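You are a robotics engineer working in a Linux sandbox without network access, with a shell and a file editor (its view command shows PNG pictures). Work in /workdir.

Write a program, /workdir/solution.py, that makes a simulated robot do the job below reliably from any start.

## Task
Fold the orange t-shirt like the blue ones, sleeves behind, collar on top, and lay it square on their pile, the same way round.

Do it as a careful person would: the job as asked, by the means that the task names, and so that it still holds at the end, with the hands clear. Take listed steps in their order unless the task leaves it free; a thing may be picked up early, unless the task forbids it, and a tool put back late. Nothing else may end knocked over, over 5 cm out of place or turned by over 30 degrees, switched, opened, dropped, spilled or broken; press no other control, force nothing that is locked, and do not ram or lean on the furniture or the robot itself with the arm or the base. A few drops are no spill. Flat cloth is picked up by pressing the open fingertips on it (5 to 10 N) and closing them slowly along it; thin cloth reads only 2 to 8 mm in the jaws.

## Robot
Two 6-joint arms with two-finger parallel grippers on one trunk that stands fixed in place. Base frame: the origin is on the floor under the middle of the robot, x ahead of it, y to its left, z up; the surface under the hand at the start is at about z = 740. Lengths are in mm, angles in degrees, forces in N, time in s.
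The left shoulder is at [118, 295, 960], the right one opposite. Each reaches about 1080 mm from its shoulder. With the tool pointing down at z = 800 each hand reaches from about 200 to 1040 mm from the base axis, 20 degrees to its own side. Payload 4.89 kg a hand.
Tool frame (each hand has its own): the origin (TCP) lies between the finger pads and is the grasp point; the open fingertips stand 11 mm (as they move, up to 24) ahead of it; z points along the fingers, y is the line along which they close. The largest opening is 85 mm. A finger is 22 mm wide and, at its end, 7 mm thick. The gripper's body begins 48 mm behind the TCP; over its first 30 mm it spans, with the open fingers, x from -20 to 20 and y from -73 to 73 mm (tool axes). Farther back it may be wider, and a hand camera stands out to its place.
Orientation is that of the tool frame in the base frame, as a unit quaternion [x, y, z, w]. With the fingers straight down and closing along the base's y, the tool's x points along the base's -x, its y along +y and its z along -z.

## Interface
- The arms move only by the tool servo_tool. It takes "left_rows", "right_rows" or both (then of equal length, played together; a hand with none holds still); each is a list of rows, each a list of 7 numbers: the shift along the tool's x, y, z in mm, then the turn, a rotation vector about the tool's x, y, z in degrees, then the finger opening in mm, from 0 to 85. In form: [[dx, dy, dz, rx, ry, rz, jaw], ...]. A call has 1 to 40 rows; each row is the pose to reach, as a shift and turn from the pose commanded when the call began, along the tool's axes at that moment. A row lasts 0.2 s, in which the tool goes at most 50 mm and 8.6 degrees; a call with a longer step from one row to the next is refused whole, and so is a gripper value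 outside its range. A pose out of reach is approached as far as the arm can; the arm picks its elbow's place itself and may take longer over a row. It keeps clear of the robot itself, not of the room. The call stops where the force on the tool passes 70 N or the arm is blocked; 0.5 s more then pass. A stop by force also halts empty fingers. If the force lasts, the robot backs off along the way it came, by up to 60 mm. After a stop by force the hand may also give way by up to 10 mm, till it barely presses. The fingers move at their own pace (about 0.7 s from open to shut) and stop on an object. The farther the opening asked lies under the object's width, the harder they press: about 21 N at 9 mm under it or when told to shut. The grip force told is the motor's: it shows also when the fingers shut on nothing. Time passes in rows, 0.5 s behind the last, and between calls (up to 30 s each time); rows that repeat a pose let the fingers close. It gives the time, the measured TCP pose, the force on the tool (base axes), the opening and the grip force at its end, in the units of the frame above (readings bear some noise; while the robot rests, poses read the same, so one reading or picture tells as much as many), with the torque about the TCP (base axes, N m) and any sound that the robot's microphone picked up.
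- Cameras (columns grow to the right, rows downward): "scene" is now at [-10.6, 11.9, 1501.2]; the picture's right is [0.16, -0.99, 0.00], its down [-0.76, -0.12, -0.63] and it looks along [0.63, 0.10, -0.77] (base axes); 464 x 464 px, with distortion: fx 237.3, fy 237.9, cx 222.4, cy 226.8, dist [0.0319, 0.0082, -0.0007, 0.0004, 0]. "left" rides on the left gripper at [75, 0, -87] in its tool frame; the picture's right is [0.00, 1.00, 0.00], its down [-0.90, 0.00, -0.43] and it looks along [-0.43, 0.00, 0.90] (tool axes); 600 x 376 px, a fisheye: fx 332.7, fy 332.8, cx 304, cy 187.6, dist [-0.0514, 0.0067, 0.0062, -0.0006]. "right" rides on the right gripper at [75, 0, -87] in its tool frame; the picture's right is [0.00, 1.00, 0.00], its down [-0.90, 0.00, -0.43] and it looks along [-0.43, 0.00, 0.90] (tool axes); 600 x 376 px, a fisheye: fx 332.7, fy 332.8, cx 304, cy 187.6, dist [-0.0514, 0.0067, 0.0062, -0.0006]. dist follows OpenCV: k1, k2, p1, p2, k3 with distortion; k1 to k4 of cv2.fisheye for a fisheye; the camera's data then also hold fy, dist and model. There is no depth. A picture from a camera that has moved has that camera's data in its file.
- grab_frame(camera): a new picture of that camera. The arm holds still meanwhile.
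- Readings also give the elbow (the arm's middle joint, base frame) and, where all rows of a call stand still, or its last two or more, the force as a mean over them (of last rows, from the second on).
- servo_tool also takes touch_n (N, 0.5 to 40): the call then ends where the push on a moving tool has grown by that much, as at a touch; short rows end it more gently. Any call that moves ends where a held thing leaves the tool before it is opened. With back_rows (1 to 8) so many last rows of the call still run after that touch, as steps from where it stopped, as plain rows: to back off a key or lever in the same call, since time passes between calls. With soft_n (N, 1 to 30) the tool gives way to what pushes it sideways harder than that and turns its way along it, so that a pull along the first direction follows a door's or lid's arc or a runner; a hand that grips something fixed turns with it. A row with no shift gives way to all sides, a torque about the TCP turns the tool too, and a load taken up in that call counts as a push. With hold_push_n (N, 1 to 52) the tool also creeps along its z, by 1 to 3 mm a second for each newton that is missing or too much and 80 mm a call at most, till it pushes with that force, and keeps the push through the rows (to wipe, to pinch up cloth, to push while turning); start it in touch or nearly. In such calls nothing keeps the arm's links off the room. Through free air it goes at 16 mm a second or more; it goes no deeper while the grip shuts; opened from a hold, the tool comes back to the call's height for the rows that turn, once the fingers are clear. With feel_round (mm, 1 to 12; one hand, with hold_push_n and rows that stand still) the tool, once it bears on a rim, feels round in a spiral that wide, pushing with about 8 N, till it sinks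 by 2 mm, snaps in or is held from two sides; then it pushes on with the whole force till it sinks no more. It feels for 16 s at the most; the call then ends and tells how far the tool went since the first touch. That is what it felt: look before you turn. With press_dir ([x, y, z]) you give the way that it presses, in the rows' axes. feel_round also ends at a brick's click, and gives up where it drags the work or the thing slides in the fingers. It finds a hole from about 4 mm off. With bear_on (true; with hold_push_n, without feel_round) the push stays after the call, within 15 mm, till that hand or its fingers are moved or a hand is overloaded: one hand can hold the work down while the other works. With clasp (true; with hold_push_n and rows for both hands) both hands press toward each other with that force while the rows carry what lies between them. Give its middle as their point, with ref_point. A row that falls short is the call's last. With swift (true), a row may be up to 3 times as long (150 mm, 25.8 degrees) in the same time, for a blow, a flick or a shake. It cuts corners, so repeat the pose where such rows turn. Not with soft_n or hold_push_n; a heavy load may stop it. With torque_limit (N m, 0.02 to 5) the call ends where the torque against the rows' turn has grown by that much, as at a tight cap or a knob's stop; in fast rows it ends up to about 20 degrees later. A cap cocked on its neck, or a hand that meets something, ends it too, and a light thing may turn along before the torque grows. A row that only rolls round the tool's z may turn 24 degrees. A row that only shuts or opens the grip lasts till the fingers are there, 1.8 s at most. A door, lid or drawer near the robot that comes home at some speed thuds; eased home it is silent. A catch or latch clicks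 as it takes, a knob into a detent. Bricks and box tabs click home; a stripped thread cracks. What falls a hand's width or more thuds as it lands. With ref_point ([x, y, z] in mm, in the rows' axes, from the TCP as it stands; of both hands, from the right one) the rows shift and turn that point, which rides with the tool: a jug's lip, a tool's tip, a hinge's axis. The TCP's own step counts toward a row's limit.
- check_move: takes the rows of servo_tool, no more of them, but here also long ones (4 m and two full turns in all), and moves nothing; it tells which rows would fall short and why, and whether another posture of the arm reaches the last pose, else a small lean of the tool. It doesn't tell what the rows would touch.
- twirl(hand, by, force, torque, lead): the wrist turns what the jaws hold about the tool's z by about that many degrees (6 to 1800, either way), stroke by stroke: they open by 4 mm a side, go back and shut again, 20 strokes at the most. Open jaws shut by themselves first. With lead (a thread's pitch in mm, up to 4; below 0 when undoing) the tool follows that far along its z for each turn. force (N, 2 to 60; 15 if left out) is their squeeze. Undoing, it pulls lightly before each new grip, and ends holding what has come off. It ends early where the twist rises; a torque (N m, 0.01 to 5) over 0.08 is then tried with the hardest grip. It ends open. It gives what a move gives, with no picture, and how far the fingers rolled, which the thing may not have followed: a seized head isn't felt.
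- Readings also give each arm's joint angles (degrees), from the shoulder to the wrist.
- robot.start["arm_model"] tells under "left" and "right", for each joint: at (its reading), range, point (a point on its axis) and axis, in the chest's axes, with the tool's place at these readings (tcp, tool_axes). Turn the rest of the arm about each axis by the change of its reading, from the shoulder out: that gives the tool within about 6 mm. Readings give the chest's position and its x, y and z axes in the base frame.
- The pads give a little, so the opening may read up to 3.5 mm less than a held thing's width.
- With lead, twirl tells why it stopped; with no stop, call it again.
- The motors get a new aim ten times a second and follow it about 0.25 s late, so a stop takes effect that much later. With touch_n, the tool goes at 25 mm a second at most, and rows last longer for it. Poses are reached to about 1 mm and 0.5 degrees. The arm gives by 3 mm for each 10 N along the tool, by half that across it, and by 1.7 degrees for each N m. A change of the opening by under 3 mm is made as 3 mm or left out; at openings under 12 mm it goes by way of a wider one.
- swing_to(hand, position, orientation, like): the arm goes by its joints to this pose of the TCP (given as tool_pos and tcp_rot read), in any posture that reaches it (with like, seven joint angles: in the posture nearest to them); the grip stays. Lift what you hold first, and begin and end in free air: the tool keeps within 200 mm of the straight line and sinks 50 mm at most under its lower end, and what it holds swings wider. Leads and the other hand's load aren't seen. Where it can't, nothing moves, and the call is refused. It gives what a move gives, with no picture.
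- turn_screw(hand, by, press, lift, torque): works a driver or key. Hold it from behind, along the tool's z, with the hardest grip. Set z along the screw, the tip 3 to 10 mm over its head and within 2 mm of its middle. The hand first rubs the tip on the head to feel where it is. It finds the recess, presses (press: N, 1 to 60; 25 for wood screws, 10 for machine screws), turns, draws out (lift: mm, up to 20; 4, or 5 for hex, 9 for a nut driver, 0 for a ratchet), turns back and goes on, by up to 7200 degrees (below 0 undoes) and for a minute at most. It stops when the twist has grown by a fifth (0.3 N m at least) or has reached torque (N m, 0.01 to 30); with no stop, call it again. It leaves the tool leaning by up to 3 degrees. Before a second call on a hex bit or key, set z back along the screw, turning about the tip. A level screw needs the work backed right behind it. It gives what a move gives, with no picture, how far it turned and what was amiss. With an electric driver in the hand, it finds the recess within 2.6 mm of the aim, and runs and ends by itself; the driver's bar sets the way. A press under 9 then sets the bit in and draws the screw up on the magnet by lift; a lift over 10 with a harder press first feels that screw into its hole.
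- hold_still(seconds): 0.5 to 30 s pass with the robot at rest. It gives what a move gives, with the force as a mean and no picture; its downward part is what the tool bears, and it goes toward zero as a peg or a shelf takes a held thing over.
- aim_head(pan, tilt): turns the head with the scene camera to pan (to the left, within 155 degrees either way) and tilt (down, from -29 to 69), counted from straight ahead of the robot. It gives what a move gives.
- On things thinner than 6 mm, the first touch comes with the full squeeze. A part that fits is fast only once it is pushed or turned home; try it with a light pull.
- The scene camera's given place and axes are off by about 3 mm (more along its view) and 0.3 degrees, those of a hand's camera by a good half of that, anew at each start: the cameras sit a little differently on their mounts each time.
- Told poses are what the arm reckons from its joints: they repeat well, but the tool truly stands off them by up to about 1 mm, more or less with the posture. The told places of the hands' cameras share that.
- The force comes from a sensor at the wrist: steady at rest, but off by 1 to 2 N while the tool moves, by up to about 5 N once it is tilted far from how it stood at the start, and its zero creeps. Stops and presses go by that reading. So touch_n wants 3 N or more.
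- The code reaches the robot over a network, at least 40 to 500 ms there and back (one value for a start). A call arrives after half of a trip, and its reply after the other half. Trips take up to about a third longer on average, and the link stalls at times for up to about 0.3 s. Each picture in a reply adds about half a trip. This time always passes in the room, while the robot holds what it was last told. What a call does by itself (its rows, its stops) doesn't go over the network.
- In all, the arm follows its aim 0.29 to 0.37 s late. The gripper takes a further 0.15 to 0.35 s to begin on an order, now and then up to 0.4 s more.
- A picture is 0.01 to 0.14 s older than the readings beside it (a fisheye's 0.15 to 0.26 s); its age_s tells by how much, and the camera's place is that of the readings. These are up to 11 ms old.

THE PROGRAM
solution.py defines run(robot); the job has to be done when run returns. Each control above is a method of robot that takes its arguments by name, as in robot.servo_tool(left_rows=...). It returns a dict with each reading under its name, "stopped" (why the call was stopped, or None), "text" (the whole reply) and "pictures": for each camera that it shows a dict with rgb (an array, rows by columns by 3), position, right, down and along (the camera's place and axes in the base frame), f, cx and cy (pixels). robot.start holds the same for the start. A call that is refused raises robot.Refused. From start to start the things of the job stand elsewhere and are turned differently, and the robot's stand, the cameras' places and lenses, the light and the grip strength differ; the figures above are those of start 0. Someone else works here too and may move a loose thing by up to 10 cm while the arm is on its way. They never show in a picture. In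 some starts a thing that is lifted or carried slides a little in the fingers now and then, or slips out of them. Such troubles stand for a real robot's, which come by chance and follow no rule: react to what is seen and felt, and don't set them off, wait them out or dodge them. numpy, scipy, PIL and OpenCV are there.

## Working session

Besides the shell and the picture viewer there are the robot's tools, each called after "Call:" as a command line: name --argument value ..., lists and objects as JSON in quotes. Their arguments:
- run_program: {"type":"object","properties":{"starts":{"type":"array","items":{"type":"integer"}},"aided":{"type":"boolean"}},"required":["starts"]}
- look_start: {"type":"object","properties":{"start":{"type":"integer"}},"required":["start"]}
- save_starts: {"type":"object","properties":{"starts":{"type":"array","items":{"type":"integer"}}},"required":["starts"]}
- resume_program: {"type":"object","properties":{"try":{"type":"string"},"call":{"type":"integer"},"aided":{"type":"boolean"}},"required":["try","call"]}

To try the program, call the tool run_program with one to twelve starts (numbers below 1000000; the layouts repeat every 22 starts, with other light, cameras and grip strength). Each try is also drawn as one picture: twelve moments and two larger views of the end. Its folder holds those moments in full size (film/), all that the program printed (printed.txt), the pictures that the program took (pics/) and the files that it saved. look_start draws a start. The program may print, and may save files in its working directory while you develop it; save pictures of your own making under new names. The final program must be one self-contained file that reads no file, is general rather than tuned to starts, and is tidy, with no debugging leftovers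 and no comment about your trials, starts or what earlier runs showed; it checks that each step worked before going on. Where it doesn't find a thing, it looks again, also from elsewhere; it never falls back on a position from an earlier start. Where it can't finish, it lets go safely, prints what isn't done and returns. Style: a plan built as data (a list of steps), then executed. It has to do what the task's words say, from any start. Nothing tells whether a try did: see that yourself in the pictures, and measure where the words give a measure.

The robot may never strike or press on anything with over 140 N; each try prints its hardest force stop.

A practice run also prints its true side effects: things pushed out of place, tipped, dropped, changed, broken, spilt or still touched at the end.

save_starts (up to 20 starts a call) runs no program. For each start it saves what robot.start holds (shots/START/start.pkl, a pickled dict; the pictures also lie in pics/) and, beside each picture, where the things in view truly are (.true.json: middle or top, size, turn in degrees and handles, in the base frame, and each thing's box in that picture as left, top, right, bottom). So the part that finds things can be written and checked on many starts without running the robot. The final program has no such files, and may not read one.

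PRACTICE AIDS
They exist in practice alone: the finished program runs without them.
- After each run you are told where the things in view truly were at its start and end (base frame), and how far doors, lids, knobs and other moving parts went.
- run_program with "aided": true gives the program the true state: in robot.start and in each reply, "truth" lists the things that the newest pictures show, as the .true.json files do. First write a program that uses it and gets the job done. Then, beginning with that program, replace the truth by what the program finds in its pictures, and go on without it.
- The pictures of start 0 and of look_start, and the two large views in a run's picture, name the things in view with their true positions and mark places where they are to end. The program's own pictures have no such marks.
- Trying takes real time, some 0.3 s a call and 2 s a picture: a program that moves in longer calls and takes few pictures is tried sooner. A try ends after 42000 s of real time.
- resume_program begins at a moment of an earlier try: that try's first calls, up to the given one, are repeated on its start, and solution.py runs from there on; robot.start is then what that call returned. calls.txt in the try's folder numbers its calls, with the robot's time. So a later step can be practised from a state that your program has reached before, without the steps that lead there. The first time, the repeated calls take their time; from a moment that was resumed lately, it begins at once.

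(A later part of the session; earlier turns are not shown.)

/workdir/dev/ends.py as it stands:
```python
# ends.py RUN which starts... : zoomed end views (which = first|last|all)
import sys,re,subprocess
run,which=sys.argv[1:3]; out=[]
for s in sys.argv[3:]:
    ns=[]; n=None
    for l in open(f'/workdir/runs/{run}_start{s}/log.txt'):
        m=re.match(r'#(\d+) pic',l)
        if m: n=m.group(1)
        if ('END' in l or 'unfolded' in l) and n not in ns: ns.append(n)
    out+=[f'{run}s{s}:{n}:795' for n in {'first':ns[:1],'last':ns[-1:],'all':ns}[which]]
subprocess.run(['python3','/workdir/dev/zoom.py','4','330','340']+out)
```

Call:
run_program --starts '[44,45,46,47,48,49,50,51,52,54,58,63]' --aided false

```text
start 44: the program ran to its end; ended at 223 s after 111 calls; force stops 0; side effects: none; picture: runs/014_start44/film.png
truly, at the start (base frame, mm): orange t-shirt middle [573.0, 126.0, 770.0], its own corners (two of the hem, then the upper outer ends) [[492.0, 127.0, 742.0], [569.0, 95.0, 745.0], [582.0, 40.0, 741.0], [497.0, 199.0, 741.0]], the middle of its top edge [675.0, 126.0, 749.0], 18% lying open; folded blue t-shirt middle [569.0, -215.0, 771.0], turned -65.0 degrees; folded blue t-shirt middle [576.0, -207.0, 750.0], turned -68.0 degrees
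truly, at the end (base frame, mm): orange t-shirt middle [552.0, -230.0, 795.0], its own corners (two of the hem, then the upper outer ends) [[649.0, -137.0, 789.0], [682.0, -228.0, 795.0], [540.0, -239.0, 793.0], [555.0, -239.0, 795.0]], the middle of its top edge [660.0, -193.0, 798.0], 27% lying open; folded blue t-shirt middle [569.0, -217.0, 771.0], turned -66.0 degrees; folded blue t-shirt middle [577.0, -207.0, 750.0], turned -68.0 degrees

start 45: the program ran to its end; ended at 253 s after 111 calls; force stops 0; side effects: none; picture: runs/014_start45/film.png
truly, at the start (base frame, mm): orange t-shirt middle [494.0, -122.0, 770.0], its own corners (two of the hem, then the upper outer ends) [[416.0, -103.0, 742.0], [484.0, -151.0, 745.0], [485.0, -207.0, 741.0], [436.0, -34.0, 741.0]], the middle of its top edge [594.0, -143.0, 749.0], 18% lying open; folded blue t-shirt middle [486.0, -505.0, 771.0], turned -95.0 degrees; folded blue t-shirt middle [496.0, -506.0, 750.0], turned -97.0 degrees
truly, at the end (base frame, mm): orange t-shirt middle [474.0, -496.0, 797.0], its own corners (two of the hem, then the upper outer ends) [[566.0, -484.0, 787.0], [558.0, -548.0, 785.0], [512.0, -454.0, 792.0], [495.0, -538.0, 804.0]], the middle of its top edge [599.0, -505.0, 783.0], 26% lying open; folded blue t-shirt middle [486.0, -505.0, 771.0], turned -95.0 degrees; folded blue t-shirt middle [496.0, -506.0, 750.0], turned -97.0 degrees

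start 46: the program ran to its end; ended at 289 s after 145 calls; force stops 0; side effects: none; picture: runs/014_start46/film.png
truly, at the start (base frame, mm): orange t-shirt middle [803.0, -32.0, 770.0], its own corners (two of the hem, then the upper outer ends) [[737.0, 14.0, 742.0], [782.0, -55.0, 745.0], [762.0, -108.0, 741.0], [781.0, 71.0, 741.0]], the middle of its top edge [887.0, -89.0, 749.0], 18% lying open
truly, at the end (base frame, mm): orange t-shirt middle [770.0, -472.0, 795.0], its own corners (two of the hem, then the upper outer ends) [[853.0, -412.0, 795.0], [881.0, -491.0, 786.0], [803.0, -430.0, 812.0], [817.0, -496.0, 796.0]], the middle of its top edge [876.0, -411.0, 783.0], 29% lying open; folded blue t-shirt middle [778.0, -466.0, 771.0], turned -68.0 degrees; folded blue t-shirt middle [787.0, -462.0, 750.0], turned -69.0 degrees
Setback (open the shirt out): the collar does not lie open yet.

start 47: the program ran to its end; ended at 341 s after 146 calls; force stops 0; side effects: none; picture: runs/014_start47/film.png
truly, at the start (base frame, mm): orange t-shirt middle [765.0, -45.0, 770.0], its own corners (two of the hem, then the upper outer ends) [[690.0, -17.0, 742.0], [751.0, -72.0, 745.0], [745.0, -129.0, 741.0], [719.0, 50.0, 741.0]], the middle of its top edge [861.0, -79.0, 749.0], 18% lying open; folded blue t-shirt middle [768.0, -370.0, 771.0], turned -60.0 degrees; folded blue t-shirt middle [774.0, -361.0, 750.0], turned -62.0 degrees
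truly, at the end (base frame, mm): orange t-shirt middle [762.0, -380.0, 795.0], its own corners (two of the hem, then the upper outer ends) [[827.0, -305.0, 796.0], [876.0, -379.0, 788.0], [784.0, -341.0, 805.0], [807.0, -403.0, 790.0]], the middle of its top edge [871.0, -318.0, 783.0], 28% lying open; folded blue t-shirt middle [768.0, -370.0, 771.0], turned -60.0 degrees; folded blue t-shirt middle [774.0, -361.0, 750.0], turned -62.0 degrees
Setback (lay the shirt flat, face down): the shirt does not lie flat.
Setback (lay the shirt flat, face down): the shoulders do not lie open.

start 48: the program ran to its end; ended at 530 s after 258 calls; force stops 0; side effects: none; picture: runs/014_start48/film.png
truly, at the start (base frame, mm): orange t-shirt middle [731.0, 28.0, 770.0], its own corners (two of the hem, then the upper outer ends) [[653.0, 46.0, 742.0], [721.0, -1.0, 745.0], [723.0, -58.0, 741.0], [672.0, 115.0, 741.0]], the middle of its top edge [831.0, 8.0, 749.0], 18% lying open; folded blue t-shirt middle [687.0, -360.0, 771.0], turned -72.0 degrees; folded blue t-shirt middle [696.0, -347.0, 750.0], turned -75.0 degrees
truly, at the end (base frame, mm): orange t-shirt middle [750.0, 19.0, 746.0], its own corners (two of the hem, then the upper outer ends) [[571.0, 152.0, 742.0], [854.0, 313.0, 748.0], [581.0, 54.0, 746.0], [688.0, -216.0, 742.0]], the middle of its top edge [760.0, -170.0, 749.0], 59% lying open
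Setback (lay the shirt square on the pile, collar on top): the collar is not in the middle of the top edge.
Setback (open the shirt out): the collar does not lie open yet.
Setback (open the shirt out): the collar does not lie open yet.
Setback (open the shirt out): the collar does not lie open yet.
Setback (open the shirt out): the collar does not lie open yet.
Setback (open the shirt out): the collar does not lie open yet.
Setback (open the shirt out): the collar does not lie open yet.
Not done: open the shirt out; have the pile in its own place; lay the shirt flat, face down; fold one side and its sleeve in; fold the other side and its sleeve in; fold the shirt in half; have the pile within reach of both hands; lay the shirt square on the pile, collar on top; leave the pile where it stood

start 49: the program ran to its end; ended at 220 s after 111 calls; force stops 0; side effects: none; picture: runs/014_start49/film.png
truly, at the start (base frame, mm): orange t-shirt middle [439.0, 38.0, 770.0], its own corners (two of the hem, then the upper outer ends) [[359.0, 49.0, 742.0], [431.0, 8.0, 745.0], [437.0, -49.0, 741.0], [373.0, 120.0, 741.0]], the middle of its top edge [540.0, 25.0, 749.0], 18% lying open; folded blue t-shirt middle [366.0, -359.0, 771.0], turned -75.0 degrees; folded blue t-shirt middle [376.0, -346.0, 750.0], turned -77.0 degrees
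truly, at the end (base frame, mm): orange t-shirt middle [357.0, -361.0, 797.0], its own corners (two of the hem, then the upper outer ends) [[440.0, -322.0, 789.0], [451.0, -362.0, 791.0], [375.0, -309.0, 810.0], [381.0, -380.0, 800.0]], the middle of its top edge [481.0, -333.0, 782.0], 26% lying open; folded blue t-shirt middle [366.0, -360.0, 771.0], turned -75.0 degrees; folded blue t-shirt middle [376.0, -346.0, 750.0], turned -77.0 degrees

start 50: the program ran to its end; ended at 288 s after 111 calls; force stops 0; side effects: none; picture: runs/014_start50/film.png
truly, at the start (base frame, mm): orange t-shirt middle [410.0, -92.0, 770.0], its own corners (two of the hem, then the upper outer ends) [[347.0, -42.0, 742.0], [388.0, -114.0, 745.0], [364.0, -165.0, 741.0], [395.0, 12.0, 741.0]], the middle of its top edge [490.0, -154.0, 749.0], 18% lying open; folded blue t-shirt middle [461.0, -358.0, 771.0], turned -117.0 degrees; folded blue t-shirt middle [471.0, -354.0, 750.0], turned -120.0 degrees
truly, at the end (base frame, mm): orange t-shirt middle [445.0, -352.0, 795.0], its own corners (two of the hem, then the upper outer ends) [[535.0, -392.0, 790.0], [502.0, -453.0, 786.0], [501.0, -333.0, 796.0], [447.0, -381.0, 800.0]], the middle of its top edge [548.0, -421.0, 783.0], 27% lying open; folded blue t-shirt middle [461.0, -358.0, 771.0], turned -117.0 degrees; folded blue t-shirt middle [471.0, -354.0, 750.0], turned -120.0 degrees

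start 51: the program ran to its end; ended at 253 s after 112 calls; force stops 0; side effects: none; picture: runs/014_start51/film.png
truly, at the start (base frame, mm): orange t-shirt middle [529.0, 73.0, 770.0], its own corners (two of the hem, then the upper outer ends) [[449.0, 64.0, 742.0], [529.0, 42.0, 745.0], [549.0, -11.0, 741.0], [445.0, 136.0, 741.0]], the middle of its top edge [630.0, 87.0, 749.0], 18% lying open; folded blue t-shirt middle [483.0, -269.0, 771.0], turned -96.0 degrees; folded blue t-shirt middle [492.0, -272.0, 750.0], turned -99.0 degrees
truly, at the end (base frame, mm): orange t-shirt middle [484.0, -270.0, 795.0], its own corners (two of the hem, then the upper outer ends) [[582.0, -244.0, 786.0], [561.0, -323.0, 789.0], [536.0, -241.0, 798.0], [510.0, -293.0, 793.0]], the middle of its top edge [607.0, -294.0, 772.0], 28% lying open; folded blue t-shirt middle [483.0, -269.0, 771.0], turned -96.0 degrees; folded blue t-shirt middle [492.0, -272.0, 750.0], turned -99.0 degrees

start 52: the program ran to its end; ended at 365 s after 151 calls; force stops 0; side effects: none; picture: runs/014_start52/film.png
truly, at the start (base frame, mm): orange t-shirt middle [434.0, -236.0, 770.0], its own corners (two of the hem, then the upper outer ends) [[354.0, -245.0, 742.0], [434.0, -266.0, 745.0], [454.0, -320.0, 741.0], [350.0, -173.0, 741.0]], the middle of its top edge [535.0, -223.0, 749.0], 18% lying open; folded blue t-shirt middle [428.0, -498.0, 771.0], turned -92.0 degrees; folded blue t-shirt middle [437.0, -497.0, 750.0], turned -95.0 degrees
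truly, at the end (base frame, mm): orange t-shirt middle [428.0, -503.0, 798.0], its own corners (two of the hem, then the upper outer ends) [[512.0, -494.0, 783.0], [517.0, -535.0, 787.0], [461.0, -457.0, 808.0], [453.0, -486.0, 796.0]], the middle of its top edge [547.0, -520.0, 776.0], 26% lying open; folded blue t-shirt middle [425.0, -498.0, 771.0], turned -92.0 degrees; folded blue t-shirt middle [434.0, -497.0, 750.0], turned -95.0 degrees
Setback (lay the shirt flat, face down): the shirt does not lie flat.
Setback (lay the shirt flat, face down): the shoulders do not lie open.

start 54: the program ran to its end; ended at 381 s after 171 calls; force stops 0; side effects: none; picture: runs/014_start54/film.png
truly, at the start (base frame, mm): orange t-shirt middle [741.0, -317.0, 770.0], its own corners (two of the hem, then the upper outer ends) [[711.0, -243.0, 742.0], [711.0, -326.0, 745.0], [665.0, -359.0, 741.0], [779.0, -219.0, 741.0]], the middle of its top edge [781.0, -411.0, 749.0], 17% lying open; folded blue t-shirt middle [533.0, -528.0, 771.0], turned -151.0 degrees; folded blue t-shirt middle [539.0, -535.0, 750.0], turned -154.0 degrees
truly, at the end (base frame, mm): orange t-shirt middle [894.0, -246.0, 745.0], its own corners (two of the hem, then the upper outer ends) [[800.0, -540.0, 742.0], [601.0, -263.0, 752.0], [824.0, 31.0, 746.0], [1100.0, -345.0, 741.0]], the middle of its top edge [1057.0, -125.0, 742.0], 93% lying open
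Setback (open the shirt out): the collar does not lie open yet.
Setback (open the shirt out): the collar does not lie open yet.
Setback (open the shirt out): the collar does not lie open yet.
Setback (open the shirt out): the collar does not lie open yet.
Setback (open the shirt out): the collar does not lie open yet.
Setback (open the shirt out): the collar does not lie open yet.
Setback (lay the shirt flat, face down): the shirt does not lie flat.
Setback (lay the shirt flat, face down): the shoulders do not lie open.
Not done: lay the shirt flat, face down; fold one side and its sleeve in; fold the other side and its sleeve in; fold the shirt in half; have the pile within reach of both hands; lay the shirt square on the pile, collar on top; leave the pile where it stood

start 58: the program ran to its end; ended at 389 s after 177 calls; force stops 0; side effects: none; picture: runs/014_start58/film.png
truly, at the start (base frame, mm): orange t-shirt middle [803.0, -79.0, 770.0], its own corners (two of the hem, then the upper outer ends) [[729.0, -49.0, 742.0], [789.0, -106.0, 745.0], [781.0, -163.0, 741.0], [759.0, 16.0, 741.0]], the middle of its top edge [899.0, -116.0, 749.0], 18% lying open; folded blue t-shirt middle [805.0, -302.0, 771.0], turned -85.0 degrees; folded blue t-shirt middle [818.0, -294.0, 750.0], turned -87.0 degrees
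truly, at the end (base frame, mm): orange t-shirt middle [733.0, 69.0, 723.0], its own corners (two of the hem, then the upper outer ends) [[911.0, -169.0, 742.0], [1004.0, 163.0, 743.0], [655.0, 274.0, 741.0], [604.0, -109.0, 630.0]], the middle of its top edge [632.0, 123.0, 614.0], 72% lying open
Setback (lay the shirt flat, face down): the shirt does not lie flat.
Setback (lay the shirt flat, face down): the hands cannot reach to lay the shirt flat.
Setback (lay the shirt flat, face down): the shirt does not lie flat.
Setback (lay the shirt flat, face down): the shoulders do not lie open.
Setback (open the shirt out): the collar does not lie open yet.
Setback (lay the shirt flat, face down): the hands cannot reach to lay the shirt flat.
Setback (open the shirt out): the collar does not lie open yet.
Setback (lay the shirt flat, face down): the shirt lies face up.
Setback (lay the shirt flat, face down): the shoulders do not lie open.
Not done: lay the shirt flat, face down; fold one side and its sleeve in; fold the other side and its sleeve in; fold the shirt in half; have the pile within reach of both hands; lay the shirt square on the pile, collar on top; leave the pile where it stood

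start 63: the program ran to its end; ended at 282 s after 128 calls; force stops 0; side effects: none; picture: runs/014_start63/film.png
truly, at the start (base frame, mm): orange t-shirt middle [634.0, -26.0, 770.0], its own corners (two of the hem, then the upper outer ends) [[562.0, 8.0, 742.0], [618.0, -52.0, 745.0], [607.0, -108.0, 741.0], [596.0, 71.0, 741.0]], the middle of its top edge [727.0, -68.0, 749.0], 18% lying open; folded blue t-shirt middle [630.0, -305.0, 771.0], turned -62.0 degrees; folded blue t-shirt middle [637.0, -296.0, 750.0], turned -65.0 degrees
truly, at the end (base frame, mm): orange t-shirt middle [618.0, -311.0, 796.0], its own corners (two of the hem, then the upper outer ends) [[672.0, -233.0, 789.0], [720.0, -302.0, 788.0], [634.0, -270.0, 804.0], [625.0, -308.0, 787.0]], the middle of its top edge [731.0, -259.0, 783.0], 28% lying open; folded blue t-shirt middle [630.0, -305.0, 771.0], turned -62.0 degrees; folded blue t-shirt middle [637.0, -296.0, 750.0], turned -65.0 degrees
Setback (open the shirt out): the collar does not lie open yet.
```

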